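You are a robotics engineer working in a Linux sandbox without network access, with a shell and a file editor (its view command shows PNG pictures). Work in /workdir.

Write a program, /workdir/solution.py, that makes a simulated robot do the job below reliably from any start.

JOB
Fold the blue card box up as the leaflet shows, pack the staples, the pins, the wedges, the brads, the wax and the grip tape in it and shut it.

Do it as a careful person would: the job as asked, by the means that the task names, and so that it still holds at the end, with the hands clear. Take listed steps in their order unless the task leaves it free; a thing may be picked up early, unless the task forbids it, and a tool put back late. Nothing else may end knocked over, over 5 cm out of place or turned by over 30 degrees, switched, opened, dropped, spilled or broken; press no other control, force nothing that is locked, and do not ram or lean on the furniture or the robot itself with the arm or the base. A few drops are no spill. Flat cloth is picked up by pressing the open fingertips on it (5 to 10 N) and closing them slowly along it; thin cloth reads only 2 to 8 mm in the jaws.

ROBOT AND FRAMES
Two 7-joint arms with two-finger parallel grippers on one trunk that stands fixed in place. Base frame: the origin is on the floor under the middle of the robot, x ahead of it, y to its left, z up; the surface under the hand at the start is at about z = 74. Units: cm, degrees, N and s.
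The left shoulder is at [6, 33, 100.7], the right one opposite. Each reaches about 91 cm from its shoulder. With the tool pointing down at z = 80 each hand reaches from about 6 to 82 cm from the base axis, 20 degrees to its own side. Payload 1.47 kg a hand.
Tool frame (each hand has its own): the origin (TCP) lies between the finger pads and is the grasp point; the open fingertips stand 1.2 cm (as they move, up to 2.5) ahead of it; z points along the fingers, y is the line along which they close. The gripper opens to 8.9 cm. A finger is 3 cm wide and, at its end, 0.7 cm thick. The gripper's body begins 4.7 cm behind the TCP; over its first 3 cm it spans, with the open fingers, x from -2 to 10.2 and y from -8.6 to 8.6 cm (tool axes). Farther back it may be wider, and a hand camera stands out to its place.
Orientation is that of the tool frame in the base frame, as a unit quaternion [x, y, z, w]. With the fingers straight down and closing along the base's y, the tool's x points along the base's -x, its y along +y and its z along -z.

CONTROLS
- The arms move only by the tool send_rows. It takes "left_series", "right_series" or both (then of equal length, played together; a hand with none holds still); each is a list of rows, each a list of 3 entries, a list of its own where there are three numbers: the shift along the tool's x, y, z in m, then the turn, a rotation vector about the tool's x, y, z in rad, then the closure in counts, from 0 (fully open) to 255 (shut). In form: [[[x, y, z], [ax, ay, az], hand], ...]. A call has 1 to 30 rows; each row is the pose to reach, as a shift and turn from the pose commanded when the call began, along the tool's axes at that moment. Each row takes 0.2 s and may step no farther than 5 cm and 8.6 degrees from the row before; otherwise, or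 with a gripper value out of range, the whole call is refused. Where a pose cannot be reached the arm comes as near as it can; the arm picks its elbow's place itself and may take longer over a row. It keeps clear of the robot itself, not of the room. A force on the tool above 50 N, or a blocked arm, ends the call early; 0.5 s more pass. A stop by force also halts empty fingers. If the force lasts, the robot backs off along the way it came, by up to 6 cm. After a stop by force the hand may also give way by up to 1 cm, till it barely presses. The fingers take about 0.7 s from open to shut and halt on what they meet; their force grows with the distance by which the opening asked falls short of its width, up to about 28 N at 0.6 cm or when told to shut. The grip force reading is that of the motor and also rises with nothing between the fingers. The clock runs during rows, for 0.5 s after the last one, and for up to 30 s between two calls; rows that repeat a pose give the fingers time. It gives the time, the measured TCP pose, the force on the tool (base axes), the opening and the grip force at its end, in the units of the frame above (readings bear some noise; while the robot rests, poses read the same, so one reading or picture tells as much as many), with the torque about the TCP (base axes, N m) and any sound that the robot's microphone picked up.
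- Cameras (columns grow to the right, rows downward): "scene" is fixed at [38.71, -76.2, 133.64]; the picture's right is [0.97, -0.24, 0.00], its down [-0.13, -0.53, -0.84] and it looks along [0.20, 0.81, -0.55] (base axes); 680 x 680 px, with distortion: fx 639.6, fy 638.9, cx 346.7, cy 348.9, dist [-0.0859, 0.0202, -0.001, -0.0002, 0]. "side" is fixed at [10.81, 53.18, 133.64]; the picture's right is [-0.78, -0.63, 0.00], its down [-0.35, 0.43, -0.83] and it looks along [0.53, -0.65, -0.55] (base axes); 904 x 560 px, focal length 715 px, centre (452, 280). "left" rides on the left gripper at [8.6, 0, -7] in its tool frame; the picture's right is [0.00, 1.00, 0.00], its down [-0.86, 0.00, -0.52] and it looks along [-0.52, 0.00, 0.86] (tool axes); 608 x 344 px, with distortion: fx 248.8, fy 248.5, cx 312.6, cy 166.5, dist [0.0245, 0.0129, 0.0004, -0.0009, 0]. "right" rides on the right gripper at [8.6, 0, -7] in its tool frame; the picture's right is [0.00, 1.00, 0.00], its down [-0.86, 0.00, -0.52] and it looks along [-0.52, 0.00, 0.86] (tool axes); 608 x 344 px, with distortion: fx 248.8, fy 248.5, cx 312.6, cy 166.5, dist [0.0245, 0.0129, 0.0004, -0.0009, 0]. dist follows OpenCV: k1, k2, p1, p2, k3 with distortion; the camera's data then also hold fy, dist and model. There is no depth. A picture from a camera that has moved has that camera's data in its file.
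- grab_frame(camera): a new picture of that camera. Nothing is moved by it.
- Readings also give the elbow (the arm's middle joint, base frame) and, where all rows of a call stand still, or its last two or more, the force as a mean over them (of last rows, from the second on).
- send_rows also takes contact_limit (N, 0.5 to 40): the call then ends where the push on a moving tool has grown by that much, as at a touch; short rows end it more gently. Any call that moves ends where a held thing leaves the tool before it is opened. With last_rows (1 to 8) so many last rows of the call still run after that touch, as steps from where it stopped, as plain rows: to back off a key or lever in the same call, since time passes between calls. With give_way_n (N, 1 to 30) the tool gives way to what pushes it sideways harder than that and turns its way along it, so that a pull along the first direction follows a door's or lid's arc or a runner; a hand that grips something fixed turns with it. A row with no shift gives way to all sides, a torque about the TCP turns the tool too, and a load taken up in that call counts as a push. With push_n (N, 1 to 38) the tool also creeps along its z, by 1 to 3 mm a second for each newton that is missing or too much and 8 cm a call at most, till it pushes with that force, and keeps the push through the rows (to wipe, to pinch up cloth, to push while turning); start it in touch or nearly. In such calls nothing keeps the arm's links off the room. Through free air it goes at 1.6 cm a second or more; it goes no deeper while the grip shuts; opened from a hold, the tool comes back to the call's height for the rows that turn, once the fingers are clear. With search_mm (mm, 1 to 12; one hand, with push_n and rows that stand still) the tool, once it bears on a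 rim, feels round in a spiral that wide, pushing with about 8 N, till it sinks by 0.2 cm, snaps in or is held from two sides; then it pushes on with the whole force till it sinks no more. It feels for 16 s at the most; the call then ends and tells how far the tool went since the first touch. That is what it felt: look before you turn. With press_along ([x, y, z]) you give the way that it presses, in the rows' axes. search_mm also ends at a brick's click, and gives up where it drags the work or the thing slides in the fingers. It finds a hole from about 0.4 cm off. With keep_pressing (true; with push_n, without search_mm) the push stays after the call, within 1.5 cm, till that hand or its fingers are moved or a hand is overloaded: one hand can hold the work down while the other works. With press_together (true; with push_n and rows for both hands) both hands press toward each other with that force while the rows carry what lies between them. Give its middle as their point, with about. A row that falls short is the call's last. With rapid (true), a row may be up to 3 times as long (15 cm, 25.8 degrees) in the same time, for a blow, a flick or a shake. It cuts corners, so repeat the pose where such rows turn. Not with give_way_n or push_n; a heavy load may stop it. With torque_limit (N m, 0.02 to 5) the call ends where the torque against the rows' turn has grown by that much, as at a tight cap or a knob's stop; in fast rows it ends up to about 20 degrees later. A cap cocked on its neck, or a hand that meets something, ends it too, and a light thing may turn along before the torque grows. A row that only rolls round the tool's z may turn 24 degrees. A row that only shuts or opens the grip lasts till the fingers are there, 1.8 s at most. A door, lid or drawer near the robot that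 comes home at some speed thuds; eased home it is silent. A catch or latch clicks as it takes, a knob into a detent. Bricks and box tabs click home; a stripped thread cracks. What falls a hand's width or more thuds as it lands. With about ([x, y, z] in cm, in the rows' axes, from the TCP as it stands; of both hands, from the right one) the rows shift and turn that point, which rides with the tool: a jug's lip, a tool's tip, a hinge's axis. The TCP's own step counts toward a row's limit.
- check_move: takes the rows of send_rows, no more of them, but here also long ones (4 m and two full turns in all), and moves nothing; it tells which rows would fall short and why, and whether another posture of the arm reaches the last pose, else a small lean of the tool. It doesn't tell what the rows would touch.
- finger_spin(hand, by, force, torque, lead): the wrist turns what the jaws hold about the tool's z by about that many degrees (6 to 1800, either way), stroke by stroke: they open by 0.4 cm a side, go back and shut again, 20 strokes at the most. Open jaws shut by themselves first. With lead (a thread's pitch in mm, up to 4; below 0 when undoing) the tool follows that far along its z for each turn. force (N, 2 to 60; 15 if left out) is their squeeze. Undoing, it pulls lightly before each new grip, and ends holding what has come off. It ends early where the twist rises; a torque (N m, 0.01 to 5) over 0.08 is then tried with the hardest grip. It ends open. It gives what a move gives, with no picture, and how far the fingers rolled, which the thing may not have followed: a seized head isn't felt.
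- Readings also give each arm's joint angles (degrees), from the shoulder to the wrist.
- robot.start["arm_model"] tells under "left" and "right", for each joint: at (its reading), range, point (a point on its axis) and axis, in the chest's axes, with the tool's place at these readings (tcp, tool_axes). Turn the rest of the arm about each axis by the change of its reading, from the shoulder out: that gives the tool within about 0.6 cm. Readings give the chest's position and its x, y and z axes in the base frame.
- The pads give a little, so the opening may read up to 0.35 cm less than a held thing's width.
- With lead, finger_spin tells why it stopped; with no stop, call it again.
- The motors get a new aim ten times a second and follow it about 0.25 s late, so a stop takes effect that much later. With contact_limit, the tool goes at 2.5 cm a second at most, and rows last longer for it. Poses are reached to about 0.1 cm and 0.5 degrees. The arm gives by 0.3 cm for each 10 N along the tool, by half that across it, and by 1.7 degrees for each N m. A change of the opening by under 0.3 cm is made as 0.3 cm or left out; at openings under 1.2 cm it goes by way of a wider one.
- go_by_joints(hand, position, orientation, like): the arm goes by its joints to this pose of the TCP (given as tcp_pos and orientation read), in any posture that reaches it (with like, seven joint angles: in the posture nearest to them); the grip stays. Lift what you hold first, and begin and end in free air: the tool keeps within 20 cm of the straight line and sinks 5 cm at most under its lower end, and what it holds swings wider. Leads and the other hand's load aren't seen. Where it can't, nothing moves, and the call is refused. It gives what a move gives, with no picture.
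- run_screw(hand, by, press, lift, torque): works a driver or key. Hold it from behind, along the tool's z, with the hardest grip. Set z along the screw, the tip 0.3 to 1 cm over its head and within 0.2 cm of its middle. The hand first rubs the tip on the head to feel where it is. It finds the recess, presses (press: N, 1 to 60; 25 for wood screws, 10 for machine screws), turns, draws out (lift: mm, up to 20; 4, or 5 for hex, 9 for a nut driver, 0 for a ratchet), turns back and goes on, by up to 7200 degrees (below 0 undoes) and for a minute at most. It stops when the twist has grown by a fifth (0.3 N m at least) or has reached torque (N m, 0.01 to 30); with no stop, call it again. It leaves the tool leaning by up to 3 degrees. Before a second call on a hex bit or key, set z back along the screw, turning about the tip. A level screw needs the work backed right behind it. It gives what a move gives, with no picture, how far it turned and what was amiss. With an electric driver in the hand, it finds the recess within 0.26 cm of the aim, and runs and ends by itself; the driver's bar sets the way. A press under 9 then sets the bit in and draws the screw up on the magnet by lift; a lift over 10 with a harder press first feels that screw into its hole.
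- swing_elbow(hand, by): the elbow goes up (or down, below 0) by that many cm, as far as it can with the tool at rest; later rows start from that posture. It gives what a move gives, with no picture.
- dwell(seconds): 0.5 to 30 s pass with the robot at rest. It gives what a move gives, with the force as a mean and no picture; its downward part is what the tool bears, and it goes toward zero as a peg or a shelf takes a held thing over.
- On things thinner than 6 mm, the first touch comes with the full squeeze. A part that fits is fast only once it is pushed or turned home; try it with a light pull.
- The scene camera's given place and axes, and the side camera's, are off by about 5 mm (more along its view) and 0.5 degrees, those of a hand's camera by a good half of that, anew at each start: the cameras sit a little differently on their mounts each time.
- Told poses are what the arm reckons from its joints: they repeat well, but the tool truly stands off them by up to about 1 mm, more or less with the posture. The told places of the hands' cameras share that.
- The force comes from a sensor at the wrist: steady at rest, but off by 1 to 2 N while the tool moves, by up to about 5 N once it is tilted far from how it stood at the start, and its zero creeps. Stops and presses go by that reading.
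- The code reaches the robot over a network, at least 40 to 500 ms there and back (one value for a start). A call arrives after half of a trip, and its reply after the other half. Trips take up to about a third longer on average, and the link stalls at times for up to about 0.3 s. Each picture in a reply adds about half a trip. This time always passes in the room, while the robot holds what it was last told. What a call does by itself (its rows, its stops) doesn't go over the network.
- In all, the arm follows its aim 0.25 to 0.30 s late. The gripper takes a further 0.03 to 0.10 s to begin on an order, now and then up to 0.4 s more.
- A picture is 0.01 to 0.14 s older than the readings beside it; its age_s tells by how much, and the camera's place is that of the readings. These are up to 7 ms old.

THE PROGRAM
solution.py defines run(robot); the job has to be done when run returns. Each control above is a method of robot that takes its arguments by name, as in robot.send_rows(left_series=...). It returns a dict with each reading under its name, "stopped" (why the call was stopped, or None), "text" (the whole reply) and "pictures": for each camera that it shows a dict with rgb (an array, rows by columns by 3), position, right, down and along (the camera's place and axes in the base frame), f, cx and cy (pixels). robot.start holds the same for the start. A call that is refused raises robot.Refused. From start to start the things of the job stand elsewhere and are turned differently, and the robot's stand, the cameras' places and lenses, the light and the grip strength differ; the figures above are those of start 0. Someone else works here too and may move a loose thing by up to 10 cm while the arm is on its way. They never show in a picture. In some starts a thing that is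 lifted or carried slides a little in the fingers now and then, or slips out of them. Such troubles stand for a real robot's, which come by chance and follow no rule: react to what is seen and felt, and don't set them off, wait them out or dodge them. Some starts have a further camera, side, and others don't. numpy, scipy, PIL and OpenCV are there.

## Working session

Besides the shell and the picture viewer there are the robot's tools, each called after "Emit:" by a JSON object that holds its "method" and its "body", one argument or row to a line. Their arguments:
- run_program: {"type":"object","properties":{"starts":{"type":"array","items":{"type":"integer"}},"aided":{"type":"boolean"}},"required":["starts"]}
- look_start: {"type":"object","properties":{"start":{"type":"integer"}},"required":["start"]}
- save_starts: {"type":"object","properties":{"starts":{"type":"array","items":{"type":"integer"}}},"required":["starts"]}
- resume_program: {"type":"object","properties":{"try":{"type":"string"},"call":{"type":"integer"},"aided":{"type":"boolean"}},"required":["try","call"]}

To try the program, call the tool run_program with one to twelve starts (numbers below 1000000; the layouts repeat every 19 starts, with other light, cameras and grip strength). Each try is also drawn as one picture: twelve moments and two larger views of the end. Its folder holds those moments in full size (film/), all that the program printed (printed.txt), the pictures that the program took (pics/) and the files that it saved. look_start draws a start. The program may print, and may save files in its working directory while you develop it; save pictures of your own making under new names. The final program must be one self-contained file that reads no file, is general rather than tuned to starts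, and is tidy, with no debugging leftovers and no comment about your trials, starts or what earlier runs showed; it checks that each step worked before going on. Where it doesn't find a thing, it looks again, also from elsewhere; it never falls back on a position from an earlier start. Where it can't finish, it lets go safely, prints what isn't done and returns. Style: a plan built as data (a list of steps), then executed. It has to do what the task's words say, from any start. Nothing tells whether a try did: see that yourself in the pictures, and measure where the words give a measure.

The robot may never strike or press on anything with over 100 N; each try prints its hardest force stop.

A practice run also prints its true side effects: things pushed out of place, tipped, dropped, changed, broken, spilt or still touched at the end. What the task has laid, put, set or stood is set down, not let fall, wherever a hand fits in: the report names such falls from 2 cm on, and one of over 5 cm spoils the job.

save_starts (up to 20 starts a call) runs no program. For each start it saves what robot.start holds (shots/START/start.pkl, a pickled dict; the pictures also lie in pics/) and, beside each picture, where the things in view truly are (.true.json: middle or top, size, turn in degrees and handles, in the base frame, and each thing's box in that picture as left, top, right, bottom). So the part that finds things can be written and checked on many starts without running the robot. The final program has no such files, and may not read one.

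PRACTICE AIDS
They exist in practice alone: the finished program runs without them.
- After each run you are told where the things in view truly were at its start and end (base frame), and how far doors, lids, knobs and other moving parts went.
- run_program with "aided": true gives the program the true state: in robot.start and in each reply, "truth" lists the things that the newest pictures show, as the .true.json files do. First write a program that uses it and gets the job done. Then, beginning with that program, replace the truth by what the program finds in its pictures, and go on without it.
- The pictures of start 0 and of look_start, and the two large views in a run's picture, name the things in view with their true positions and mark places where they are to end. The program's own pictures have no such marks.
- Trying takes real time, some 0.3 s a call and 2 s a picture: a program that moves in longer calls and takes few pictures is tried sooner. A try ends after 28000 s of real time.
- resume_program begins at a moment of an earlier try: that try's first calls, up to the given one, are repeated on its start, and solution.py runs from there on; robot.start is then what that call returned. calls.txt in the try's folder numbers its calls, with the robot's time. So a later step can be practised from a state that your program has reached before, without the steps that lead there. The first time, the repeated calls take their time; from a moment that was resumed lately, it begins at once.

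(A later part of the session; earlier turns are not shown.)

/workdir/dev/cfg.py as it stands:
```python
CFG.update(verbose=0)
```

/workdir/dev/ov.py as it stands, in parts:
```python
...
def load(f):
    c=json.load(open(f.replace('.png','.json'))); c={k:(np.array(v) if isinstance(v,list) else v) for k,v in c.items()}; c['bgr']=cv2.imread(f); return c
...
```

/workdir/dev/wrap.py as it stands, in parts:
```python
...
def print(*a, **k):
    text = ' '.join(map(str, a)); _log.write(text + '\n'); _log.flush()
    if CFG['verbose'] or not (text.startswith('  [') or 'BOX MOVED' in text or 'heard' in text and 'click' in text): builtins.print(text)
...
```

Emit:
{"method": "run_program", "body": {
  "starts": [28,29,30,31,33,34,35,37,25],
  "aided": true
}}

```text
start 28: the program ran to its end; ended at 1134 s after 551 calls; force stops 0; side effects: none; picture: runs/062_start28/film.png
truly, at the start (base frame, cm): blue card box middle [41.1, 3.9, 74.1], turned -79.0 degrees; staples middle [41.7, 21.9, 74.9], turned -103.0 degrees; blue card box inside top [41.2, 4.0, 74.3], turned -79.0 degrees; pins middle [71.6, -20.4, 74.9], turned 24.0 degrees; wedges middle [57.3, 27.5, 74.9], turned 39.0 degrees; brads middle [45.1, -17.1, 74.9], turned -38.0 degrees; wax middle [33.9, -16.2, 74.9], turned 166.0 degrees; grip tape middle [32.0, 23.1, 74.9], turned -18.0 degrees; blue card box left side middle [38.9, 14.8, 74.1], turned to 0.0 degrees (shut 90.0, open 0.0); blue card box left back ear middle [48.0, 16.6, 74.1], turned to 0.0 degrees (shut 90.0, open 0.0); blue card box right side middle [43.2, -6.9, 74.1], turned to 0.0 degrees (shut 90.0, open 0.0); blue card box right front ear middle [33.9, -8.7, 74.1], turned to -0.0 degrees (shut 90.0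, open 0.0); leather grip middle [42.5, -33.0, 74.9], turned -90.0 degrees; blue card box left front ear middle [29.6, 12.9, 74.1], turned to -0.0 degrees (shut 90.0, open 0.0); blue card box right back ear middle [52.3, -5.1, 74.1], turned to 0.0 degrees (shut 90.0, open 0.0); stop collar middle [50.5, -33.0, 74.6], turned -90.0 degrees
truly, at the end (base frame, cm): blue card box middle [42.2, 4.6, 74.1], turned -80.0 degrees; staples middle [44.3, 10.4, 75.2], turned 10.0 degrees; blue card box inside top [42.3, 4.6, 74.3], turned -80.0 degrees; pins middle [45.9, -0.2, 75.2], turned -169.0 degrees; wedges middle [39.2, 9.4, 75.2], turned 9.0 degrees; brads middle [41.4, -1.2, 75.2], turned 11.0 degrees; wax middle [45.8, 5.2, 75.2], turned 143.0 degrees; grip tape middle [39.8, 4.0, 75.2], turned 19.0 degrees; blue card box right lid wing middle [44.0, -3.4, 77.1], turned to 91.3 degrees (shut 90.0, open 0.0); blue card box left lid wing middle [41.1, 12.7, 77.1], turned to 89.8 degrees (shut 90.0, open 0.0); blue card box right side middle [43.7, -4.0, 76.6], turned to 89.3 degrees (shut 90.0, open 0.0); blue card box left side middle [40.6, 13.1, 76.6], turned to 89.3 degrees (shut 90.0, open 0.0); blue card box right back ear middle [49.7, -0.2, 76.6], turned to 89.4 degrees (shut 90.0, open 0.0); blue card box left back ear middle [47.6, 11.6, 76.6], turned to 89.4 degrees (shut 90.0, open 0.0); blue card box lid middle [42.8, 4.7, 78.9], turned to 92.5 degrees (shut 90.0, open 0.0); blue card box right front ear middle [36.7, -2.3, 76.6], turned to 89.6 degrees (shut 90.0, open 0.0)
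truly, parts that move: blue card box left side turns from 90 (shut) to 0 (open) degrees: 0 at the start, 0 to 140.3 on the way, 89.3 at the end; blue card box left back ear turns from 90 (shut) to 0 (open) degrees: 0 at the start, -12.1 to 158.7 on the way, 89.4 at the end; blue card box right side turns from 90 (shut) to 0 (open) degrees: 0 at the start, 0 to 140.9 on the way, 89.3 at the end; blue card box right front ear turns from 90 (shut) to 0 (open) degrees: -0 at the start, -13.4 to 154.4 on the way, 89.6 at the end; blue card box left front ear turns from 90 (shut) to 0 (open) degrees: -0 at the start, -12.1 to 154.1 on the way, 90.1 at the end; blue card box right back ear turns from 90 (shut) to 0 (open) degrees: 0 at the start, -13.3 to 159.1 on the way, 89.4 at the end; blue card box left lid wing turns from 90 (shut) to 0 (open) degrees: 0 at the start, 0 to 160.1 on the way, 89.8 at the end; blue card box back wall turns from 90 (shut) to 0 (open) degrees: -0 at the start, -0.3 to 90.5 on the way, 89.2 at the end
   wax moved in calls 113..114 by [4. 4. 0.]
The box is folded, packed and shut.
end: bw=89 lid=92 tuck=86 wt=86
calls 551 sim 1133 real 1180

start 29: the program ran to its end; ended at 1132 s after 558 calls; force stops 0; side effects: none; picture: runs/062_start29/film.png
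truly, at the start (base frame, cm): blue card box middle [48.3, 9.0, 74.1], turned -68.0 degrees; staples middle [30.4, 21.2, 74.9], turned -40.0 degrees; blue card box inside top [48.5, 9.0, 74.3], turned -68.0 degrees; pins middle [35.9, -21.2, 74.9], turned -138.0 degrees; wedges middle [40.1, 30.5, 74.9], turned 95.0 degrees; brads middle [53.3, -20.1, 74.9], turned 127.0 degrees; wax middle [62.5, -5.1, 74.9], turned 82.0 degrees; grip tape middle [32.8, 30.3, 74.9], turned -119.0 degrees; blue card box right front ear middle [43.6, -4.8, 74.1], turned to -0.0 degrees (shut 90.0, open 0.0); blue card box right side middle [52.4, -1.3, 74.1], turned to 0.0 degrees (shut 90.0, open 0.0); leather grip middle [42.5, -28.0, 74.9], turned -90.0 degrees; stop collar middle [50.5, -28.0, 74.6], turned -90.0 degrees; blue card box left side middle [44.2, 19.2, 74.1], turned to -0.0 degrees (shut 90.0, open 0.0); blue card box left back ear middle [52.8, 22.7, 74.2], turned to 0.0 degrees (shut 90.0, open 0.0); blue card box wall top middle [37.1, 4.5, 74.1], turned to 0.0 degrees (shut 90.0, open 0.0); blue card box front wall middle [39.7, 5.5, 74.1], turned to -0.0 degrees (shut 90.0, open 0.0)
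truly, at the end (base frame, cm): blue card box middle [48.4, 9.4, 74.1], turned -69.0 degrees; staples middle [49.4, 15.7, 75.2], turned 21.0 degrees; blue card box inside top [48.5, 9.5, 74.3], turned -69.0 degrees; pins middle [53.1, 5.8, 75.2], turned -159.0 degrees; wedges middle [44.4, 13.9, 75.2], turned -160.0 degrees; brads middle [48.6, 3.8, 75.2], turned -159.0 degrees; wax middle [51.7, 10.9, 75.2], turned 37.0 degrees; grip tape middle [46.1, 8.7, 75.2], turned -89.0 degrees; blue card box right lid wing middle [51.8, 1.9, 77.0], turned to 89.6 degrees (shut 90.0, open 0.0); blue card box left lid wing middle [45.9, 17.3, 77.0], turned to 88.5 degrees (shut 90.0, open 0.0); blue card box right side middle [51.5, 1.3, 76.6], turned to 89.4 degrees (shut 90.0, open 0.0); blue card box left side middle [45.3, 17.5, 76.6], turned to 89.3 degrees (shut 90.0, open 0.0); blue card box right back ear middle [56.7, 6.2, 76.6], turned to 89.4 degrees (shut 90.0, open 0.0); blue card box left back ear middle [52.4, 17.4, 76.6], turned to 89.4 degrees (shut 90.0, open 0.0); blue card box lid middle [49.1, 9.7, 78.8], turned to 93.5 degrees (shut 90.0, open 0.0); blue card box right front ear middle [44.3, 1.7, 76.6], turned to 89.6 degrees (shut 90.0, open 0.0)
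truly, parts that move: blue card box right front ear turns from 90 (shut) to 0 (open) degrees: -0 at the start, -10.2 to 153.3 on the way, 89.6 at the end; blue card box right side turns from 90 (shut) to 0 (open) degrees: 0 at the start, 0 to 139.4 on the way, 89.4 at the end; blue card box left side turns from 90 (shut) to 0 (open) degrees: -0 at the start, -0 to 141.6 on the way, 89.3 at the end; blue card box left back ear turns from 90 (shut) to 0 (open) degrees: 0 at the start, -14.8 to 159.7 on the way, 89.4 at the end; blue card box wall top turns from 90 (shut) to 0 (open) degrees: 0 at the start, 0 to 87.2 on the way, 85.7 at the end; blue card box front wall turns from 90 (shut) to 0 (open) degrees: -0 at the start, -0.2 to 91.4 on the way, 89.5 at the end; blue card box left front ear turns from 90 (shut) to 0 (open) degrees: -0 at the start, -14.8 to 153 on the way, 90 at the end; blue card box back wall turns from 90 (shut) to 0 (open) degrees: -0 at the start, -0.2 to 90.5 on the way, 89.2 at the end
The box is folded, packed and shut.
end: bw=89 lid=94 tuck=85 wt=86
calls 558 sim 1131 real 1196

start 30: the program ran to its end; ended at 1131 s after 588 calls; force stops 1, the hardest at 51 N; side effects: none; picture: runs/062_start30/film.png
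truly, at the start (base frame, cm): blue card box middle [42.3, 1.9, 74.1], turned -58.0 degrees; staples middle [41.0, 20.7, 74.9], turned -61.0 degrees; blue card box inside top [42.5, 2.0, 74.3], turned -58.0 degrees; pins middle [35.8, -26.4, 74.9], turned 158.0 degrees; wedges middle [58.1, 27.9, 74.9], turned 24.0 degrees; brads middle [37.0, -17.5, 74.9], turned 70.0 degrees; wax middle [57.2, -18.7, 74.9], turned -22.0 degrees; grip tape middle [40.1, 29.5, 74.9], turned -24.0 degrees; blue card box right front ear middle [40.3, -12.5, 74.1], turned to -0.0 degrees (shut 90.0, open 0.0); blue card box right side middle [48.3, -7.4, 74.1], turned to 0.0 degrees (shut 90.0, open 0.0); blue card box front wall middle [34.5, -3.1, 74.1], turned to -0.0 degrees (shut 90.0, open 0.0); blue card box wall top middle [32.2, -4.6, 74.1], turned to -0.0 degrees (shut 90.0, open 0.0); blue card box inner wall middle [29.9, -6.0, 74.1], turned to 0.0 degrees (shut 90.0, open 0.0); blue card box left back ear middle [44.2, 16.2, 74.1], turned to 0.0 degrees (shut 90.0, open 0.0); leather grip middle [42.5, -33.0, 74.9], turned -90.0 degrees; blue card box right back ear middle [56.1, -2.4, 74.1], turned to 0.0 degrees (shut 90.0, open 0.0)
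truly, at the end (base frame, cm): blue card box middle [43.7, 1.6, 74.1], turned -58.0 degrees; staples middle [43.4, 7.8, 75.2], turned 32.0 degrees; blue card box inside top [43.8, 1.7, 74.3], turned -58.0 degrees; pins middle [49.3, -1.3, 75.2], turned -147.0 degrees; wedges middle [39.0, 5.3, 75.2], turned 32.0 degrees; brads middle [44.7, -4.1, 75.2], turned 33.0 degrees; wax middle [46.5, 3.3, 75.2], turned -6.0 degrees; grip tape middle [41.5, 0.3, 75.2], turned 96.0 degrees; blue card box right lid wing middle [48.4, -5.2, 77.0], turned to 88.0 degrees (shut 90.0, open 0.0); blue card box right side middle [48.3, -5.7, 76.6], turned to 89.3 degrees (shut 90.0, open 0.0); blue card box left lid wing middle [39.6, 8.8, 77.0], turned to 88.3 degrees (shut 90.0, open 0.0); blue card box left side middle [39.1, 8.9, 76.6], turned to 89.3 degrees (shut 90.0, open 0.0); blue card box right back ear middle [52.5, 0.1, 76.6], turned to 89.5 degrees (shut 90.0, open 0.0); blue card box left back ear middle [46.1, 10.2, 76.6], turned to 89.5 degrees (shut 90.0, open 0.0); blue card box lid middle [44.2, 1.9, 78.8], turned to 92.2 degrees (shut 90.0, open 0.0); blue card box right front ear middle [41.2, -6.8, 76.6], turned to 89.6 degrees (shut 90.0, open 0.0)
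truly, parts that move: blue card box right front ear turns from 90 (shut) to 0 (open) degrees: -0 at the start, -13.4 to 153.7 on the way, 89.6 at the end; blue card box right side turns from 90 (shut) to 0 (open) degrees: 0 at the start, 0 to 140.9 on the way, 89.3 at the end; blue card box front wall turns from 90 (shut) to 0 (open) degrees: -0 at the start, -0.2 to 92.2 on the way, 89.5 at the end; blue card box wall top turns from 90 (shut) to 0 (open) degrees: -0 at the start, -0 to 85.5 on the way, 85.4 at the end; blue card box inner wall turns from 90 (shut) to 0 (open) degrees: 0 at the start, 0 to 121.4 on the way, 95.1 at the end; blue card box left back ear turns from 90 (shut) to 0 (open) degrees: 0 at the start, -12 to 157.6 on the way, 89.5 at the end; blue card box right back ear turns from 90 (shut) to 0 (open) degrees: 0 at the start, -13.4 to 158.7 on the way, 89.5 at the end; blue card box left side turns from 90 (shut) to 0 (open) degrees: 0 at the start, 0 to 140.3 on the way, 89.3 at the end
   at call 180, step from 167, v6: fold_inner_wall:925>move:1441>move:189>play:224
Trouble in "fold the inner wall in": stopped in row 11 (left hand): the force on the tool passed its limit at 51 N (the readings are from after the stop); the commanded pose is now the measured one
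The box is folded, packed and shut.
end: bw=90 lid=92 tuck=86 wt=85
calls 588 sim 1130 real 1132

start 31: the program ran to its end; ended at 1225 s after 541 calls; force stops 0; side effects: none; picture: runs/062_start31/film.png
truly, at the start (base frame, cm): blue card box middle [48.8, -10.3, 74.1], turned -91.0 degrees; staples middle [51.3, 7.2, 74.9], turned 128.0 degrees; blue card box inside top [49.0, -10.3, 74.3], turned -91.0 degrees; pins middle [53.4, -31.6, 74.9], turned 20.0 degrees; wedges middle [70.9, 6.1, 74.9], turned 139.0 degrees; brads middle [54.2, -40.1, 74.9], turned -160.0 degrees; wax middle [44.9, -36.7, 74.9], turned 51.0 degrees; grip tape middle [39.5, 11.5, 74.9], turned -82.0 degrees; blue card box left side middle [48.9, 0.7, 74.1], turned to 0.0 degrees (shut 90.0, open 0.0); blue card box right front ear middle [39.2, -21.3, 74.1], turned to -0.0 degrees (shut 90.0, open 0.0); blue card box left front ear middle [39.4, 0.8, 74.1], turned to -0.0 degrees (shut 90.0, open 0.0); blue card box left back ear middle [58.2, 0.6, 74.1], turned to 0.0 degrees (shut 90.0, open 0.0); blue card box right side middle [48.7, -21.4, 74.1], turned to 0.0 degrees (shut 90.0, open 0.0); blue card box front wall middle [39.5, -10.2, 74.1], turned to -0.0 degrees (shut 90.0, open 0.0); blue card box wall top middle [36.7, -10.2, 74.1], turned to -0.0 degrees (shut 90.0, open 0.0); blue card box inner wall middle [34.0, -10.2, 74.1], turned to 0.0 degrees (shut 90.0, open 0.0)
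truly, at the end (base frame, cm): blue card box middle [49.4, -10.3, 74.1], turned -91.0 degrees; staples middle [52.8, -5.1, 75.2], turned 179.0 degrees; blue card box inside top [49.5, -10.3, 74.3], turned -91.0 degrees; pins middle [52.5, -15.7, 75.2], turned -1.0 degrees; wedges middle [47.5, -5.0, 75.2], turned -2.0 degrees; brads middle [47.1, -15.6, 75.2], turned 180.0 degrees; wax middle [52.6, -10.4, 75.2], turned 52.0 degrees; grip tape middle [47.0, -10.3, 75.2], turned -52.0 degrees; blue card box left lid wing middle [49.9, -2.2, 77.0], turned to 90.8 degrees (shut 90.0, open 0.0); blue card box right lid wing middle [49.6, -18.6, 77.0], turned to 88.9 degrees (shut 90.0, open 0.0); blue card box left side middle [49.5, -1.7, 76.6], turned to 89.3 degrees (shut 90.0, open 0.0); blue card box right side middle [49.2, -19.0, 76.6], turned to 89.3 degrees (shut 90.0, open 0.0); blue card box left back ear middle [56.1, -4.5, 76.6], turned to 89.5 degrees (shut 90.0, open 0.0); blue card box right back ear middle [55.8, -16.4, 76.6], turned to 89.5 degrees (shut 90.0, open 0.0); blue card box lid middle [50.0, -10.3, 78.8], turned to 92.6 degrees (shut 90.0, open 0.0); blue card box left front ear middle [42.9, -4.5, 76.6], turned to 89.6 degrees (shut 90.0, open 0.0)
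truly, parts that move: blue card box left side turns from 90 (shut) to 0 (open) degrees: 0 at the start, 0 to 140.9 on the way, 89.3 at the end; blue card box right front ear turns from 90 (shut) to 0 (open) degrees: -0 at the start, -11.7 to 153.6 on the way, 89.6 at the end; blue card box left front ear turns from 90 (shut) to 0 (open) degrees: -0 at the start, -13.4 to 153.3 on the way, 89.6 at the end; blue card box left back ear turns from 90 (shut) to 0 (open) degrees: 0 at the start, -13.3 to 158.1 on the way, 89.5 at the end; blue card box right side turns from 90 (shut) to 0 (open) degrees: 0 at the start, 0 to 140.1 on the way, 89.3 at the end; blue card box front wall turns from 90 (shut) to 0 (open) degrees: -0 at the start, -0.2 to 91.4 on the way, 89.5 at the end; blue card box wall top turns from 90 (shut) to 0 (open) degrees: -0 at the start, -0 to 85.1 on the way, 85.1 at the end; blue card box inner wall turns from 90 (shut) to 0 (open) degrees: 0 at the start, 0 to 122.5 on the way, 95.3 at the end
The box is folded, packed and shut.
end: bw=90 lid=93 tuck=86 wt=85
calls 541 sim 1223 real 1169

start 33: the program ran to its end; ended at 1168 s after 580 calls; force stops 0; side effects: none; picture: runs/062_start33/film.png
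truly, at the start (base frame, cm): blue card box middle [50.2, -0.8, 74.1], turned -64.0 degrees; staples middle [54.9, 21.2, 74.9], turned 173.0 degrees; blue card box inside top [50.4, -0.7, 74.3], turned -64.0 degrees; pins middle [52.3, -23.0, 74.9], turned -127.0 degrees; wedges middle [44.4, 15.8, 74.9], turned -30.0 degrees; brads middle [39.8, -18.0, 74.9], turned 57.0 degrees; wax middle [43.6, -34.3, 74.9], turned 119.0 degrees; grip tape middle [45.1, 23.2, 74.9], turned -147.0 degrees; blue card box right front ear middle [46.4, -14.8, 74.1], turned to -0.0 degrees (shut 90.0, open 0.0); blue card box right side middle [55.0, -10.8, 74.1], turned to 0.0 degrees (shut 90.0, open 0.0); blue card box front wall middle [41.8, -4.8, 74.1], turned to -0.0 degrees (shut 90.0, open 0.0); blue card box wall top middle [39.3, -6.0, 74.1], turned to -0.0 degrees (shut 90.0, open 0.0); blue card box inner wall middle [36.9, -7.2, 74.1], turned to -0.0 degrees (shut 90.0, open 0.0); leather grip middle [52.5, -38.0, 74.9], turned -90.0 degrees; blue card box right back ear middle [63.3, -6.7, 74.1], turned to 0.0 degrees (shut 90.0, open 0.0); stop collar middle [60.5, -38.0, 74.6], turned -90.0 degrees
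truly, at the end (base frame, cm): blue card box middle [51.1, -0.8, 74.1], turned -64.0 degrees; staples middle [51.7, 5.4, 75.2], turned -153.0 degrees; blue card box inside top [51.3, -0.7, 74.3], turned -64.0 degrees; pins middle [56.2, -4.1, 75.2], turned -154.0 degrees; wedges middle [46.7, 3.1, 75.2], turned 26.0 degrees; brads middle [51.6, -6.7, 75.2], turned 27.0 degrees; wax middle [54.4, 0.9, 75.2], turned 151.0 degrees; grip tape middle [49.0, -1.9, 75.2], turned -57.0 degrees; blue card box right lid wing middle [55.1, -8.0, 77.1], turned to 88.7 degrees (shut 90.0, open 0.0); blue card box left lid wing middle [47.8, 6.8, 77.1], turned to 90.0 degrees (shut 90.0, open 0.0); blue card box right side middle [55.0, -8.5, 76.6], turned to 89.3 degrees (shut 90.0, open 0.0); blue card box left side middle [47.3, 7.0, 76.6], turned to 89.3 degrees (shut 90.0, open 0.0); blue card box right back ear middle [59.7, -3.2, 76.6], turned to 89.4 degrees (shut 90.0, open 0.0); blue card box left back ear middle [54.4, 7.5, 76.6], turned to 89.4 degrees (shut 90.0, open 0.0); blue card box lid middle [51.7, -0.5, 78.9], turned to 92.8 degrees (shut 90.0, open 0.0); blue card box right front ear middle [47.7, -8.8, 76.6], turned to 89.6 degrees (shut 90.0, open 0.0)
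truly, parts that move: blue card box right front ear turns from 90 (shut) to 0 (open) degrees: -0 at the start, -11.6 to 153.6 on the way, 89.6 at the end; blue card box right side turns from 90 (shut) to 0 (open) degrees: 0 at the start, 0 to 140.1 on the way, 89.3 at the end; blue card box front wall turns from 90 (shut) to 0 (open) degrees: -0 at the start, -0.2 to 91.5 on the way, 89.5 at the end; blue card box wall top turns from 90 (shut) to 0 (open) degrees: -0 at the start, -0 to 84.9 on the way, 84.8 at the end; blue card box inner wall turns from 90 (shut) to 0 (open) degrees: -0 at the start, -0 to 122.2 on the way, 95.7 at the end; blue card box right back ear turns from 90 (shut) to 0 (open) degrees: 0 at the start, -11.6 to 159.3 on the way, 89.4 at the end; blue card box left side turns from 90 (shut) to 0 (open) degrees: 0 at the start, 0 to 140.4 on the way, 89.3 at the end; blue card box left back ear turns from 90 (shut) to 0 (open) degrees: 0 at the start, -12.4 to 160.2 on the way, 89.4 at the end
The box is folded, packed and shut.
end: bw=89 lid=93 tuck=86 wt=85
calls 580 sim 1167 real 1153

start 34: the program ran to its end; ended at 525 s after 262 calls; force stops 1, the hardest at 50 N; side effects: none; picture: runs/062_start34/film.png
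truly, at the start (base frame, cm): blue card box middle [40.5, -7.7, 74.1], turned -67.0 degrees; staples middle [43.8, 12.5, 74.9], turned 149.0 degrees; blue card box inside top [40.6, -7.6, 74.3], turned -67.0 degrees; pins middle [30.2, -37.8, 74.9], turned -112.0 degrees; wedges middle [54.2, 16.8, 74.9], turned -71.0 degrees; brads middle [59.8, -25.0, 74.9], turned 114.0 degrees; wax middle [41.3, -29.6, 74.9], turned -53.0 degrees; grip tape middle [32.5, 16.5, 74.9], turned -76.0 degrees; blue card box right side middle [44.7, -17.9, 74.1], turned to 0.0 degrees (shut 90.0, open 0.0); blue card box right front ear middle [36.0, -21.5, 74.1], turned to -0.0 degrees (shut 90.0, open 0.0); stop collar middle [45.5, -43.0, 74.6], turned -90.0 degrees; leather grip middle [37.5, -43.0, 74.9], turned -90.0 degrees; cap nut middle [54.0, -42.5, 75.0], turned -90.0 degrees; blue card box left back ear middle [44.7, 6.1, 74.1], turned to 0.0 degrees (shut 90.0, open 0.0); blue card box right back ear middle [53.3, -14.3, 74.1], turned to 0.0 degrees (shut 90.0, open 0.0); blue card box left lid wing middle [53.6, 8.7, 74.1], turned to 0.0 degrees (shut 90.0, open 0.0)
truly, at the end (base frame, cm): blue card box middle [42.5, -7.9, 74.1], turned -66.0 degrees; staples middle [43.8, 12.5, 74.9], turned 149.0 degrees; blue card box inside top [42.7, -7.9, 74.3], turned -66.0 degrees; pins middle [30.2, -37.8, 74.9], turned -112.0 degrees; wedges middle [54.2, 16.8, 74.9], turned -71.0 degrees; brads middle [59.8, -25.0, 74.9], turned 114.0 degrees; wax middle [41.3, -29.6, 74.9], turned -53.0 degrees; grip tape middle [32.5, 16.5, 74.9], turned -76.0 degrees; blue card box right side middle [46.1, -16.1, 76.5], turned to 82.7 degrees (shut 90.0, open 0.0); blue card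 box left side middle [38.9, 0.3, 76.5], turned to 82.0 degrees (shut 90.0, open 0.0); blue card box right back ear middle [54.6, -12.4, 76.5], turned to -0.7 degrees (shut 90.0, open 0.0); blue card box left back ear middle [47.4, 4.0, 76.5], turned to -0.7 degrees (shut 90.0, open 0.0); blue card box right front ear middle [38.7, -16.2, 76.9], turned to 85.7 degrees (shut 90.0, open 0.0); blue card box left front ear middle [33.8, -5.1, 76.9], turned to 84.4 degrees (shut 90.0, open 0.0); blue card box inner wall middle [31.8, -12.7, 80.1], turned to 24.4 degrees (shut 90.0, open 0.0); blue card box back wall middle [51.1, -4.2, 74.2], turned to 0.0 degrees (shut 90.0, open 0.0)
truly, parts that move: blue card box right side turns from 90 (shut) to 0 (open) degrees: 0 at the start, 0 to 140.6 on the way, 82.7 at the end; blue card box right front ear turns from 90 (shut) to 0 (open) degrees: -0 at the start, -12.7 to 155.6 on the way, 85.7 at the end; blue card box left back ear turns from 90 (shut) to 0 (open) degrees: 0 at the start, -11.6 to 0.1 on the way, -0.7 at the end; blue card box right back ear turns from 90 (shut) to 0 (open) degrees: 0 at the start, -12.7 to 0.1 on the way, -0.7 at the end; blue card box left lid wing turns from 90 (shut) to 0 (open) degrees: 0 at the start, 0 to 0.1 on the way, 0.1 at the end; blue card box front wall turns from 90 (shut) to 0 (open) degrees: -0 at the start, -0.2 to 83.5 on the way, 41.2 at the end; blue card box wall top turns from 90 (shut) to 0 (open) degrees: -0 at the start, -0 to 14.3 on the way, 5.8 at the end; blue card box inner wall turns from 90 (shut) to 0 (open) degrees: 0 at the start, 0 to 53.9 on the way, 24.4 at the end
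237, step from 217, v10: fold_inner_wall:920>approach:671>unwind:1424>unwind:267>travel:192>move:1441>move:189>play:224
Trouble in "fold the inner wall in": left hand out of reach, approached as far as the arm can
   reach[239] left hand out of reach, approached as far as the arm can row 1 (row 1: the arm would meet the other arm; short by 1.2 cm and 0.0 degrees) [76.2, 14.1, 6.6, 118.2, -44.7, 67.9, 59.6] [5.1, 4.1, 5.9, 117.8, 13.1, 61.6, 70.4]
Trouble in letting go: left hand out of reach, approached as far as the arm can
   reach[246] left hand out of reach, approached as far as the arm can row 24 (row 24: the arm would meet the other arm; short by 0.6 cm and 5.0 degrees) [73.5, 14.2, 9.0, 118.4, -45.1, 67.6, 59.9] [5.1, 4.1, 5.9, 117.8, 13.1, 61.6, 70.4]
   at call 246, step from 217, v11: fold_inner_wall:920>approach:671>unwind:1424>unwind:267>travel:192>move:1441>move:189>play:224
Trouble in "fold the inner wall in": left hand out of reach, approached as far as the arm can
   reach[248] left hand out of reach, approached as far as the arm can row 1 (row 1: the arm would meet the other arm; short by 1.0 cm and 0.0 degrees) [73.6, 14.0, 9.2, 118.0, -44.8, 68.1, 59.7] [5.1, 4.1, 5.9, 117.8, 13.1, 61.6, 70.4]
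Trouble in letting go: left hand out of reach, approached as far as the arm can
   reach[255] left hand out of reach, approached as far as the arm can row 24 (row 24: the arm would meet the other arm; short by 0.6 cm and 5.0 degrees) [71.6, 14.3, 11.1, 118.1, -45.5, 68.3, 60.4] [5.1, 4.1, 5.9, 117.8, 13.1, 61.6, 70.4]
   at call 255, step from 217, v12: fold_inner_wall:920>approach:671>unwind:1424>unwind:267>travel:192>move:1441>move:189>play:224
Trouble in "fold the inner wall in": left hand out of reach, approached as far as the arm can
   reach[257] left hand out of reach, approached as far as the arm can row 1 (row 1: the arm would meet the other arm; short by 1.1 cm and 0.0 degrees) [71.7, 14.1, 11.3, 118.0, -45.3, 68.6, 60.3] [5.1, 4.1, 5.9, 117.8, 13.1, 61.6, 70.4]
Trouble in letting go: left hand out of reach, approached as far as the arm can
Not done: fold the inner wall in; press the tabs home; fold the left back ear in; fold the right back ear in; fold the back wall up; fold the left wing in; fold the right wing in; fold the tuck in; turn the box back; press the tabs home again; pack the staples; pack the pins; pack the wedges; pack the brads; pack the wax; pack the grip tape; shut the lid
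end: bw=0 lid=0 wt=6
calls 262 sim 524 real 519

start 35: the program ran to its end; ended at 1138 s after 564 calls; force stops 0; side effects: none; picture: runs/062_start35/film.png
truly, at the start (base frame, cm): blue card box middle [47.9, -5.6, 74.1], turned -104.0 degrees; staples middle [39.2, 12.6, 74.9], turned -55.0 degrees; blue card box inside top [48.1, -5.7, 74.3], turned -104.0 degrees; pins middle [36.5, -35.6, 74.9], turned -124.0 degrees; wedges middle [63.3, 16.3, 74.9], turned 113.0 degrees; brads middle [43.9, -25.5, 74.9], turned -46.0 degrees; wax middle [30.3, 5.6, 74.9], turned -165.0 degrees; grip tape middle [32.0, 18.4, 74.9], turned -22.0 degrees; blue card box left front ear middle [41.3, 7.3, 74.1], turned to -0.0 degrees (shut 90.0, open 0.0); blue card box left side middle [50.5, 5.1, 74.1], turned to 0.0 degrees (shut 90.0, open 0.0); blue card box right side middle [45.3, -16.4, 74.1], turned to 0.0 degrees (shut 90.0, open 0.0); blue card box right front ear middle [36.1, -14.1, 74.1], turned to -0.0 degrees (shut 90.0, open 0.0); blue card box right back ear middle [54.3, -18.6, 74.1], turned to 0.0 degrees (shut 90.0, open 0.0); blue card box front wall middle [38.8, -3.4, 74.1], turned to -0.0 degrees (shut 90.0, open 0.0); blue card box wall top middle [36.2, -2.8, 74.1], turned to -0.0 degrees (shut 90.0, open 0.0); blue card box inner wall middle [33.6, -2.2, 74.1], turned to 0.0 degrees (shut 90.0, open 0.0)
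truly, at the end (base frame, cm): blue card box middle [49.3, -6.3, 74.1], turned -105.0 degrees; staples middle [54.0, -2.0, 75.2], turned -15.0 degrees; blue card box inside top [49.5, -6.3, 74.3], turned -105.0 degrees; pins middle [51.1, -12.2, 75.2], turned 166.0 degrees; wedges middle [48.8, -0.7, 75.2], turned 165.0 degrees; brads middle [45.8, -10.8, 75.2], turned -15.0 degrees; wax middle [52.8, -7.2, 75.2], turned -136.0 degrees; grip tape middle [47.3, -5.7, 75.2], turned 36.0 degrees; blue card box left lid wing middle [51.7, 1.6, 77.1], turned to 90.3 degrees (shut 90.0, open 0.0); blue card box right lid wing middle [47.6, -14.3, 77.1], turned to 89.9 degrees (shut 90.0, open 0.0); blue card box left side middle [51.5, 2.1, 76.6], turned to 89.2 degrees (shut 90.0, open 0.0); blue card box right side middle [47.1, -14.7, 76.6], turned to 89.2 degrees (shut 90.0, open 0.0); blue card box left back ear middle [57.2, -2.2, 76.6], turned to 89.5 degrees (shut 90.0, open 0.0); blue card box right back ear middle [54.2, -13.7, 76.6], turned to 89.5 degrees (shut 90.0, open 0.0); blue card box lid middle [49.9, -6.4, 78.9], turned to 92.2 degrees (shut 90.0, open 0.0); blue card box left front ear middle [44.4, 0.9, 76.6], turned to 89.6 degrees (shut 90.0, open 0.0)
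truly, parts that move: blue card box left front ear turns from 90 (shut) to 0 (open) degrees: -0 at the start, -11.1 to 152.6 on the way, 89.6 at the end; blue card box left side turns from 90 (shut) to 0 (open) degrees: 0 at the start, 0 to 139.8 on the way, 89.2 at the end; blue card box right side turns from 90 (shut) to 0 (open) degrees: 0 at the start, 0 to 140.5 on the way, 89.2 at the end; blue card box right front ear turns from 90 (shut) to 0 (open) degrees: -0 at the start, -12.5 to 152.9 on the way, 89.6 at the end; blue card box right back ear turns from 90 (shut) to 0 (open) degrees: 0 at the start, -12.5 to 159.2 on the way, 89.5 at the end; blue card box front wall turns from 90 (shut) to 0 (open) degrees: -0 at the start, -0.2 to 91.7 on the way, 89.5 at the end; blue card box wall top turns from 90 (shut) to 0 (open) degrees: -0 at the start, -0 to 85.7 on the way, 85.6 at the end; blue card box inner wall turns from 90 (shut) to 0 (open) degrees: 0 at the start, 0 to 122.7 on the way, 94.8 at the end
The box is folded, packed and shut.
end: bw=90 lid=92 tuck=86 wt=86
calls 564 sim 1138 real 1144

start 37: the program ran to its end; ended at 1117 s after 554 calls; force stops 0; side effects: none; picture: runs/062_start37/film.png
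truly, at the start (base frame, cm): blue card box middle [35.9, 5.8, 74.1], turned -81.0 degrees; staples middle [65.2, 27.6, 74.9], turned -96.0 degrees; blue card box inside top [36.1, 5.9, 74.3], turned -81.0 degrees; pins middle [24.7, -12.1, 74.9], turned 166.0 degrees; wedges middle [45.4, 32.0, 74.9], turned 91.0 degrees; brads middle [38.1, -12.4, 74.9], turned 160.0 degrees; wax middle [51.5, -9.4, 74.9], turned -179.0 degrees; grip tape middle [25.8, 34.4, 74.9], turned 151.0 degrees; blue card box right back ear middle [46.8, -3.5, 74.1], turned to 0.0 degrees (shut 90.0, open 0.0); blue card box right side middle [37.7, -5.1, 74.1], turned to 0.0 degrees (shut 90.0, open 0.0); blue card box right lid wing middle [55.7, -1.0, 74.1], turned to 0.0 degrees (shut 90.0, open 0.0); stop collar middle [45.5, -28.0, 74.6], turned -90.0 degrees; blue card box right front ear middle [28.3, -6.6, 74.1], turned to -0.0 degrees (shut 90.0, open 0.0); blue card box back wall middle [45.1, 7.4, 74.1], turned to -0.0 degrees (shut 90.0, open 0.0); leather grip middle [37.5, -28.0, 74.9], turned -90.0 degrees; cap nut middle [54.0, -27.5, 75.0], turned -90.0 degrees
truly, at the end (base frame, cm): blue card box middle [37.2, 6.6, 74.1], turned -79.0 degrees; staples middle [39.6, 12.7, 75.2], turned 11.0 degrees; blue card box inside top [37.4, 6.7, 74.3], turned -79.0 degrees; pins middle [41.4, 2.1, 75.2], turned -169.0 degrees; wedges middle [34.4, 11.5, 75.2], turned -169.0 degrees; brads middle [36.4, 1.1, 75.2], turned -168.0 degrees; wax middle [40.7, 7.4, 75.2], turned 166.0 degrees; grip tape middle [34.9, 6.2, 75.2], turned 77.0 degrees; blue card box right lid wing middle [39.1, -1.3, 77.1], turned to 89.9 degrees (shut 90.0, open 0.0); blue card box left lid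 wing middle [36.0, 14.7, 77.1], turned to 90.5 degrees (shut 90.0, open 0.0); blue card box right side middle [38.9, -1.9, 76.6], turned to 89.2 degrees (shut 90.0, open 0.0); blue card box left side middle [35.6, 15.2, 76.6], turned to 89.2 degrees (shut 90.0, open 0.0); blue card box right back ear middle [44.8, 2.0, 76.6], turned to 89.5 degrees (shut 90.0, open 0.0); blue card box left back ear middle [42.6, 13.8, 76.6], turned to 89.5 degrees (shut 90.0, open 0.0); blue card box lid middle [37.8, 6.8, 78.9], turned to 92.1 degrees (shut 90.0, open 0.0); blue card box right front ear middle [31.8, -0.3, 76.6], turned to 89.6 degrees (shut 90.0, open 0.0)
truly, parts that move: blue card box right back ear turns from 90 (shut) to 0 (open) degrees: 0 at the start, -11.2 to 157.7 on the way, 89.5 at the end; blue card box right side turns from 90 (shut) to 0 (open) degrees: 0 at the start, 0 to 139.9 on the way, 89.2 at the end; blue card box right lid wing turns from 90 (shut) to 0 (open) degrees: 0 at the start, 0 to 160.1 on the way, 89.9 at the end; blue card box right front ear turns from 90 (shut) to 0 (open) degrees: -0 at the start, -11.2 to 154.3 on the way, 89.6 at the end; blue card box back wall turns from 90 (shut) to 0 (open) degrees: -0 at the start, -0 to 90.5 on the way, 88.5 at the end; blue card box left back ear turns from 90 (shut) to 0 (open) degrees: 0 at the start, -11.4 to 158 on the way, 89.5 at the end; blue card box left side turns from 90 (shut) to 0 (open) degrees: 0 at the start, 0 to 140 on the way, 89.2 at the end; blue card box left lid wing turns from 90 (shut) to 0 (open) degrees: 0 at the start, 0 to 161.4 on the way, 90.5 at the end
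The box is folded, packed and shut.
end: bw=88 lid=92 tuck=86 wt=85
calls 554 sim 1116 real 1130

start 25: the program ran to its end; ended at 1143 s after 553 calls; force stops 0; side effects: none; picture: runs/062_start25/film.png
truly, at the start (base frame, cm): blue card box middle [42.4, -0.9, 74.1], turned -70.0 degrees; staples middle [42.2, 22.5, 74.9], turned 44.0 degrees; blue card box inside top [42.6, -0.8, 74.3], turned -70.0 degrees; pins middle [44.0, -20.5, 74.9], turned -71.0 degrees; wedges middle [32.8, 20.6, 74.9], turned -101.0 degrees; brads middle [63.9, -19.0, 74.9], turned 161.0 degrees; wax middle [37.8, -27.2, 74.9], turned -179.0 degrees; grip tape middle [49.1, 26.2, 74.9], turned -9.0 degrees; blue card box right side middle [46.3, -11.2, 74.1], turned to 0.0 degrees (shut 90.0, open 0.0); blue card box right front ear middle [37.4, -14.5, 74.1], turned to -0.0 degrees (shut 90.0, open 0.0); blue card box right back ear middle [55.0, -8.0, 74.1], turned to 0.0 degrees (shut 90.0, open 0.0); blue card box left back ear middle [47.3, 12.7, 74.1], turned to 0.0 degrees (shut 90.0, open 0.0); blue card box left side middle [38.6, 9.5, 74.1], turned to 0.0 degrees (shut 90.0, open 0.0); cap nut middle [54.0, -32.5, 75.0], turned -90.0 degrees; stop collar middle [45.5, -33.0, 74.6], turned -90.0 degrees; blue card box left lid wing middle [56.2, 14.9, 74.1], turned to 0.0 degrees (shut 90.0, open 0.0)
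truly, at the end (base frame, cm): blue card box middle [43.5, -1.1, 74.1], turned -68.0 degrees; staples middle [44.5, 4.9, 75.2], turned 22.0 degrees; blue card box inside top [43.7, -1.0, 74.3], turned -68.0 degrees; pins middle [48.6, -4.9, 75.2], turned 22.0 degrees; wedges middle [39.5, 3.0, 75.2], turned 22.0 degrees; brads middle [43.8, -7.0, 75.2], turned 22.0 degrees; wax middle [47.2, 0.3, 75.2], turned -165.0 degrees; grip tape middle [41.2, -2.2, 75.2], turned 21.0 degrees; blue card box right lid wing middle [46.9, -8.6, 77.0], turned to 89.5 degrees (shut 90.0, open 0.0); blue card box left lid wing middle [40.8, 6.7, 77.0], turned to 87.8 degrees (shut 90.0, open 0.0); blue card box right side middle [46.7, -9.2, 76.6], turned to 89.3 degrees (shut 90.0, open 0.0); blue card box left side middle [40.3, 7.0, 76.6], turned to 89.3 degrees (shut 90.0, open 0.0); blue card box right back ear middle [51.8, -4.2, 76.6], turned to 89.5 degrees (shut 90.0, open 0.0); blue card box left back ear middle [47.4, 6.9, 76.6], turned to 89.5 degrees (shut 90.0, open 0.0); blue card box lid middle [44.1, -0.9, 78.8], turned to 92.7 degrees (shut 90.0, open 0.0); blue card box right front ear middle [39.5, -8.9, 76.6], turned to 89.6 degrees (shut 90.0, open 0.0)
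truly, parts that move: blue card box right side turns from 90 (shut) to 0 (open) degrees: 0 at the start, 0 to 139.9 on the way, 89.3 at the end; blue card box right front ear turns from 90 (shut) to 0 (open) degrees: -0 at the start, -11.1 to 153.2 on the way, 89.6 at the end; blue card box right back ear turns from 90 (shut) to 0 (open) degrees: 0 at the start, -11.1 to 159.7 on the way, 89.5 at the end; blue card box left back ear turns from 90 (shut) to 0 (open) degrees: 0 at the start, -8.7 to 157.8 on the way, 89.5 at the end; blue card box left side turns from 90 (shut) to 0 (open) degrees: 0 at the start, 0 to 138.7 on the way, 89.3 at the end; blue card box left lid wing turns from 90 (shut) to 0 (open) degrees: 0 at the start, 0 to 159.7 on the way, 87.8 at the end; blue card box front wall turns from 90 (shut) to 0 (open) degrees: -0 at the start, -0.2 to 91.8 on the way, 89.5 at the end; blue card box back wall turns from 90 (shut) to 0 (open) degrees: -0 at the start, -0.1 to 90.5 on the way, 90 at the end
   wedges moved in calls 412..413 by [ 5.9 -6.5  0. ]
The box is folded, packed and shut.
end: bw=90 lid=93 tuck=86 wt=85
calls 553 sim 1142 real 1180
```

```bash
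cd /workdir && cut -c1-330 runs/062_start34/log.txt | head -30; echo; sed -n 6,14p runs/062_start30/log.txt | cut -c1-250; sed -n 915,930p solution.py
```

```text
  [18 t=24 v1] find the blank: q=0.98 err(0.0,0.0,-0) at(41,-8,23)
   at call 38, step from 18, v1: fold_side:830>peel:701>move:1441>move:189>play:224
Trouble in "fold the left side up": stopped in row 3 (right hand): the force on the tool passed its limit at 50 N (the readings are from after the stop); the commanded pose is now the measured one
  [44 t=70 v2] left side up: q=0.98 err(0.1,0.0,0) at(41,-8,23)
   at call 66, step from 18, v2: fold_side:833>push:708
Trouble in "fold the left side up": the card does not give
  [76 t=131 v3] left side up: q=0.99 err(0.1,-0.0,1) at(42,-8,25) ls=12/12
  [97 t=188 v4] left side up: q=0.97 err(0.0,0.0,0) at(42,-8,24) ls=81/84
  [136 t=278 v5] right side up: q=0.96 err(0.1,0.1,0) at(42,-8,24) ls=80/83 rs=83/84
  [158 t=320 v6] left front ear in: q=0.97 err(0.0,0.0,0) at(42,-8,24) ls=82/83 lfe=87/84 rs=83/84
  [181 t=365 v7] right front ear in: q=0.95 err(0.1,-0.0,0) at(42,-8,24) ls=81/83 lfe=87/84 rs=84/84 rfe=87/86
   reach[209] left hand out of reach, approached as far as the arm can row 13 (row 13: the arm would meet the other arm; short by 0.6 cm and 0.0 degrees) [83.9, 26.5, -9.1, 110.5, -37.3, 56.3, 34.5] [8.6, 30.9, 17.1, 112.1, 15.3, 49.3, -9.2]
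   at call 209, step from 181, v7: fold_front_wall:901>move:1441>move:189>play:224
Trouble in "fold the front wall up": left hand out of reach, approached as far as the arm can
   reach[210] left hand out of reach, approached as far as the arm can row 1 (row 1: the arm would meet the other arm; short by 1.4 cm and 0.0 degrees) [83.9, 26.5, -9.2, 110.5, -37.3, 56.3, 34.5] [8.6, 30.9, 17.1, 112.2, 15.3, 49.3, -9.2]
Trouble in letting go: left hand out of reach, approached as far as the arm can
   reach[212] left hand out of reach, approached as far as the arm can row 2 (row 2: the arm would meet the other arm; short by 0.7 cm and 0.0 degrees) [84.7, 24.9, -8.4, 109.6, -36.5, 59.1, 34.0] [5.6, 17.0, 17.0, 98.9, 15.1, 77.7, -4.6]
Trouble in letting go: left hand out of reach, approached as far as the arm can
  [217 t=439 v8] front wall up: q=0.95 err(0.1,-0.0,-0) at(43,-8,24) fw=42 wt=8 iw=20/24 ls=79/82 lfe=88/84 rs=83/83 rfe=87/86
   reach[219] left hand out of reach, approached as far as the arm can row 24 (row 24: the arm would meet the other arm; short by 0.7 cm and 6.0 degrees) [81.0, 14.0, 1.0, 118.5, -43.6, 66.6, 59.8] [5.2, 4.7, 6.1, 117.1, 13.0, 61.8, 70.3]
   at call 219, step from 217, v8: fold_inner_wall:920>approach:671>unwind:1424>unwind:267>travel:192>move:1441>move:189>play:224
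Trouble in "fold the inner wall in": left hand out of reach, approached as far as the arm can
   reach[221] left hand out of reach, approached as far as the arm can row 1 (row 1: the arm would meet the other arm; short by 0.9 cm and 0.0 degrees) [81.2, 13.7, 1.3, 118.2, -43.3, 67.2, 59.7] [5.2, 4.7, 6.1, 117.1, 13.0, 61.8, 70.3]
Trouble in letting go: left hand out of reach, approached as far as the arm can
  [226 t=456 v9] inner wall in: q=0.94 err(0.1,-0.0,-0) at(43,-8,24) fw=42 wt=12 iw=17/24 ls=79/82 lfe=88/84 rs=82/83 rfe=87/86
   reach[228] left hand out of reach, approached as far as the arm can row 24 (row 24: the arm would meet the other arm; short by 0.6 cm and 5.0 degrees) [78.6, 14.1, 3.6, 118.1, -43.7, 67.3, 59.4] [5.1, 4.1, 5.9, 117.8, 13.1, 61.6, 70.4]
   at call 228, step from 217, v9: fold_inner_wall:920>approach:671>unwind:1424>unwind:267>travel:192>move:1441>move:189>play:224
Trouble in "fold the inner wall in": left hand out of reach, approached as far as the arm can
   reach[230] left hand out of reach, approached as far as the arm can row 1 (row 1: the arm would meet the other arm; short by 0.9 cm and 0.0 degrees) [78.8, 13.9, 3.9, 117.8, -43.4, 67.9, 59.2] [5.1, 4.1, 5.9, 117.8, 13.1, 61.6, 70.4]
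Trouble in letting go: left hand out of reach, approached as far as the arm can

  [167 t=338 v6] front wall up: q=0.95 err(-0.1,-0.0,-0) at(43,2,32) fw=41 wt=11 iw=18/24 ls=78/82 lfe=86/84 rs=81/83 rfe=87/84
   at call 180, step from 167, v6: fold_inner_wall:925>move:1441>move:189>play:224
Trouble in "fold the inner wall in": stopped in row 11 (left hand): the force on the tool passed its limit at 51 N (the readings are from after the stop); the commanded pose is now the measured one
  [187 t=383 v7] inner wall in: q=0.93 err(-0.1,-0.1,-0) at(44,2,32) fw=52 wt=0/8 iw=52/43 ls=78/82 lfe=87/84 rs=82/83 rfe=87/84
   heard[208] click, click
  [219 t=452 v8] inner wall in: q=0.94 err(-0.0,-0.2,-0) at(43,3,32) fw=89 wt=97/83 iw=90/96 ls=85/89 lfe=82/90 rs=90/89 rfe=78/90
  [236 t=480 v9] press the tabs home: q=0.94 err(-0.0,-0.1,-0) at(43,2,32) wt=90/84 iw=90/95
  [255 t=518 v10] left back ear in: q=0.94 err(-0.1,-0.1,-0) at(43,2,32) wt=90/82 iw=90/97
  [274 t=556 v11] right back ear in: q=0.98 err(-0.0,-0.0,-0) at(43,2,32) wt=90/81 iw=90/98 rbe=91/87
        return finger(-6.3 + 3.4 * c, 5.1 + 3.4 * si, slant, (0.9 + 3.4 * c) / cos_sin(slant)[0])

    def presser(u, v, w):
        return Key([u, -v * s, w], lean(OUT[-s], dv=-35 * s), 0, 0, 1.5)

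    job.approach({s: finger(-15, 6.3), -s: floor_holder(-s)})
    follow = job.hold_down(-s, 20)
    job.push(s, [finger(-11, 6.3), finger(-8, 6.8), finger(-5.8, 7.3)])
    for angles in ((45, 30, 15, 0), (-15, -30, -45), (-60, -75, -85)):
        follow()
        arms.move({s: [*map(rolled, angles)]}, step=0.4, rest=2)
    arms.move({s: across(s, -6.6, 1.7, 0, 1.2, 0, 4.6)}, rest=2)
    arms.grip(s, 0)
    job.lift_off(-s)
    arms.travel({-s: [presser(2, 8, 11), presser(-6.45, 8, 9), presser(-6.45, 7.2, 6)]}, rest=3)
    arms.sounds = ''
```

```bash
cd /workdir && cat dev/kin.py; python3 - <<'E'
import pickle,numpy as np
np.set_printoptions(precision=1,suppress=True)
s=pickle.load(open('/workdir/shots/15/start.pkl','rb'))
for k,v in s['arm_model']['left'].items(): print(k,v)
print(s['chest position'])
E
for k in 0 3 5 15 18; do python3 -c "
import pickle;print(pickle.load(open('/workdir/shots/$k/start.pkl','rb'))['chest position'])"; done
```

```text
class Arm:
    """Kinematics of one arm in the base frame."""
    def __init__(s, start, hand):
        m = start['arm_model'][hand]
        chest, axes = np.array(start['chest position']), np.array(start['chest axes']).T
        s.at = np.radians(m['at']); s.range = np.radians(m['range'])
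        s.point = chest + np.array(m['point']) @ axes.T
        s.axis = np.array([unit(axes @ a) for a in m['axis']])
        s.tcp = chest + axes @ m['tcp']
        s.tool = Rot.from_matrix(axes @ np.array(m['tool_axes']).T).as_matrix()
        s.K = np.array([np.cross(np.eye(3), a) for a in s.axis])
        s.K2 = s.K @ s.K
    def fk(s, q):
        d = q - s.at
        T = np.eye(3) + np.sin(d)[:, None, None] * s.K + (1 - np.cos(d))[:, None, None] * s.K2
        R, t = np.eye(3), np.zeros(3)
        pts, axs = np.empty((7, 3)), np.empty((7, 3))
        for i in range(7):
            pts[i] = R @ s.point[i] + t; axs[i] = R @ s.axis[i]
            R = R @ T[i]; t = pts[i] - R @ s.point[i]
        return R @ s.tcp + t, R @ s.tool, pts, axs
    def ik(s, p, R, q, iters=40, margin=0.03):
        q = q.copy()
        for _ in range(iters):
            pc, Rc, pts, axs = s.fk(q)
            e = np.r_[p - pc, 30 * Rot.from_matrix(R @ Rc.T).as_rotvec()]
            err = np.linalg.norm(e)
            if err < 0.02: break
            J = np.vstack([np.cross(axs, pc - pts).T, 30 * axs.T])
            free = np.ones(7)
            for _ in range(2):
                Jf = J * free
                dq = Jf.T @ np.linalg.solve(Jf @ Jf.T + 2.0 * np.eye(6), e)
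                hit = ((q + dq < s.range[:, 0] + margin) | (q + dq > s.range[:, 1] - margin)) & (free > 0)
                if not hit.any(): break
                free[hit] = 0
            q = np.clip(q + dq * min(1, 0.3 / (np.abs(dq).max() + 1e-9)), s.range[:, 0] + margin, s.range[:, 1] - margin)
        return q, err
at [27.63, -4.66, 2.81, 108.57, 0.25, 76.05, -149.58]
range [[-175.0, 175.0], [-116.0, 118.0], [-175.0, 175.0], [-3.0, 181.0], [-175.0, 175.0], [-95.0, 178.0], [-175.0, 175.0]]
point [[6.0, 33.0, 0.0], [6.0, 33.0, 0.0], [3.89, 34.1, 29.2], [8.4, 31.45, 29.63], [38.68, 13.67, 28.91], [38.68, 13.67, 28.91], [45.24, 9.83, 19.22]]
axis [[0.0, 0.0, -1.0], [0.4638, 0.8859, 0.0], [0.072, -0.0377, -0.9967], [0.5065, 0.8623, 0.004], [-0.8374, 0.4908, 0.2406], [0.5056, 0.8628, -0.0002], [-0.0003, 0.0004, 1.0]]
slides [False, False, False, False, False, False, False]
tcp [45.24, 9.82, 4.24]
tool_axes [[-1.0, -0.0009, -0.0003], [-0.0009, 1.0, -0.0004], [0.0003, -0.0004, -1.0]]
[0.0, -0.0, 100.7]
[0.0, -0.01, 100.71]
[0.03, -0.0, 100.71]
[-0.01, -0.0, 100.69]
[0.0, -0.0, 100.7]
[0.01, 0.01, 100.69]
```

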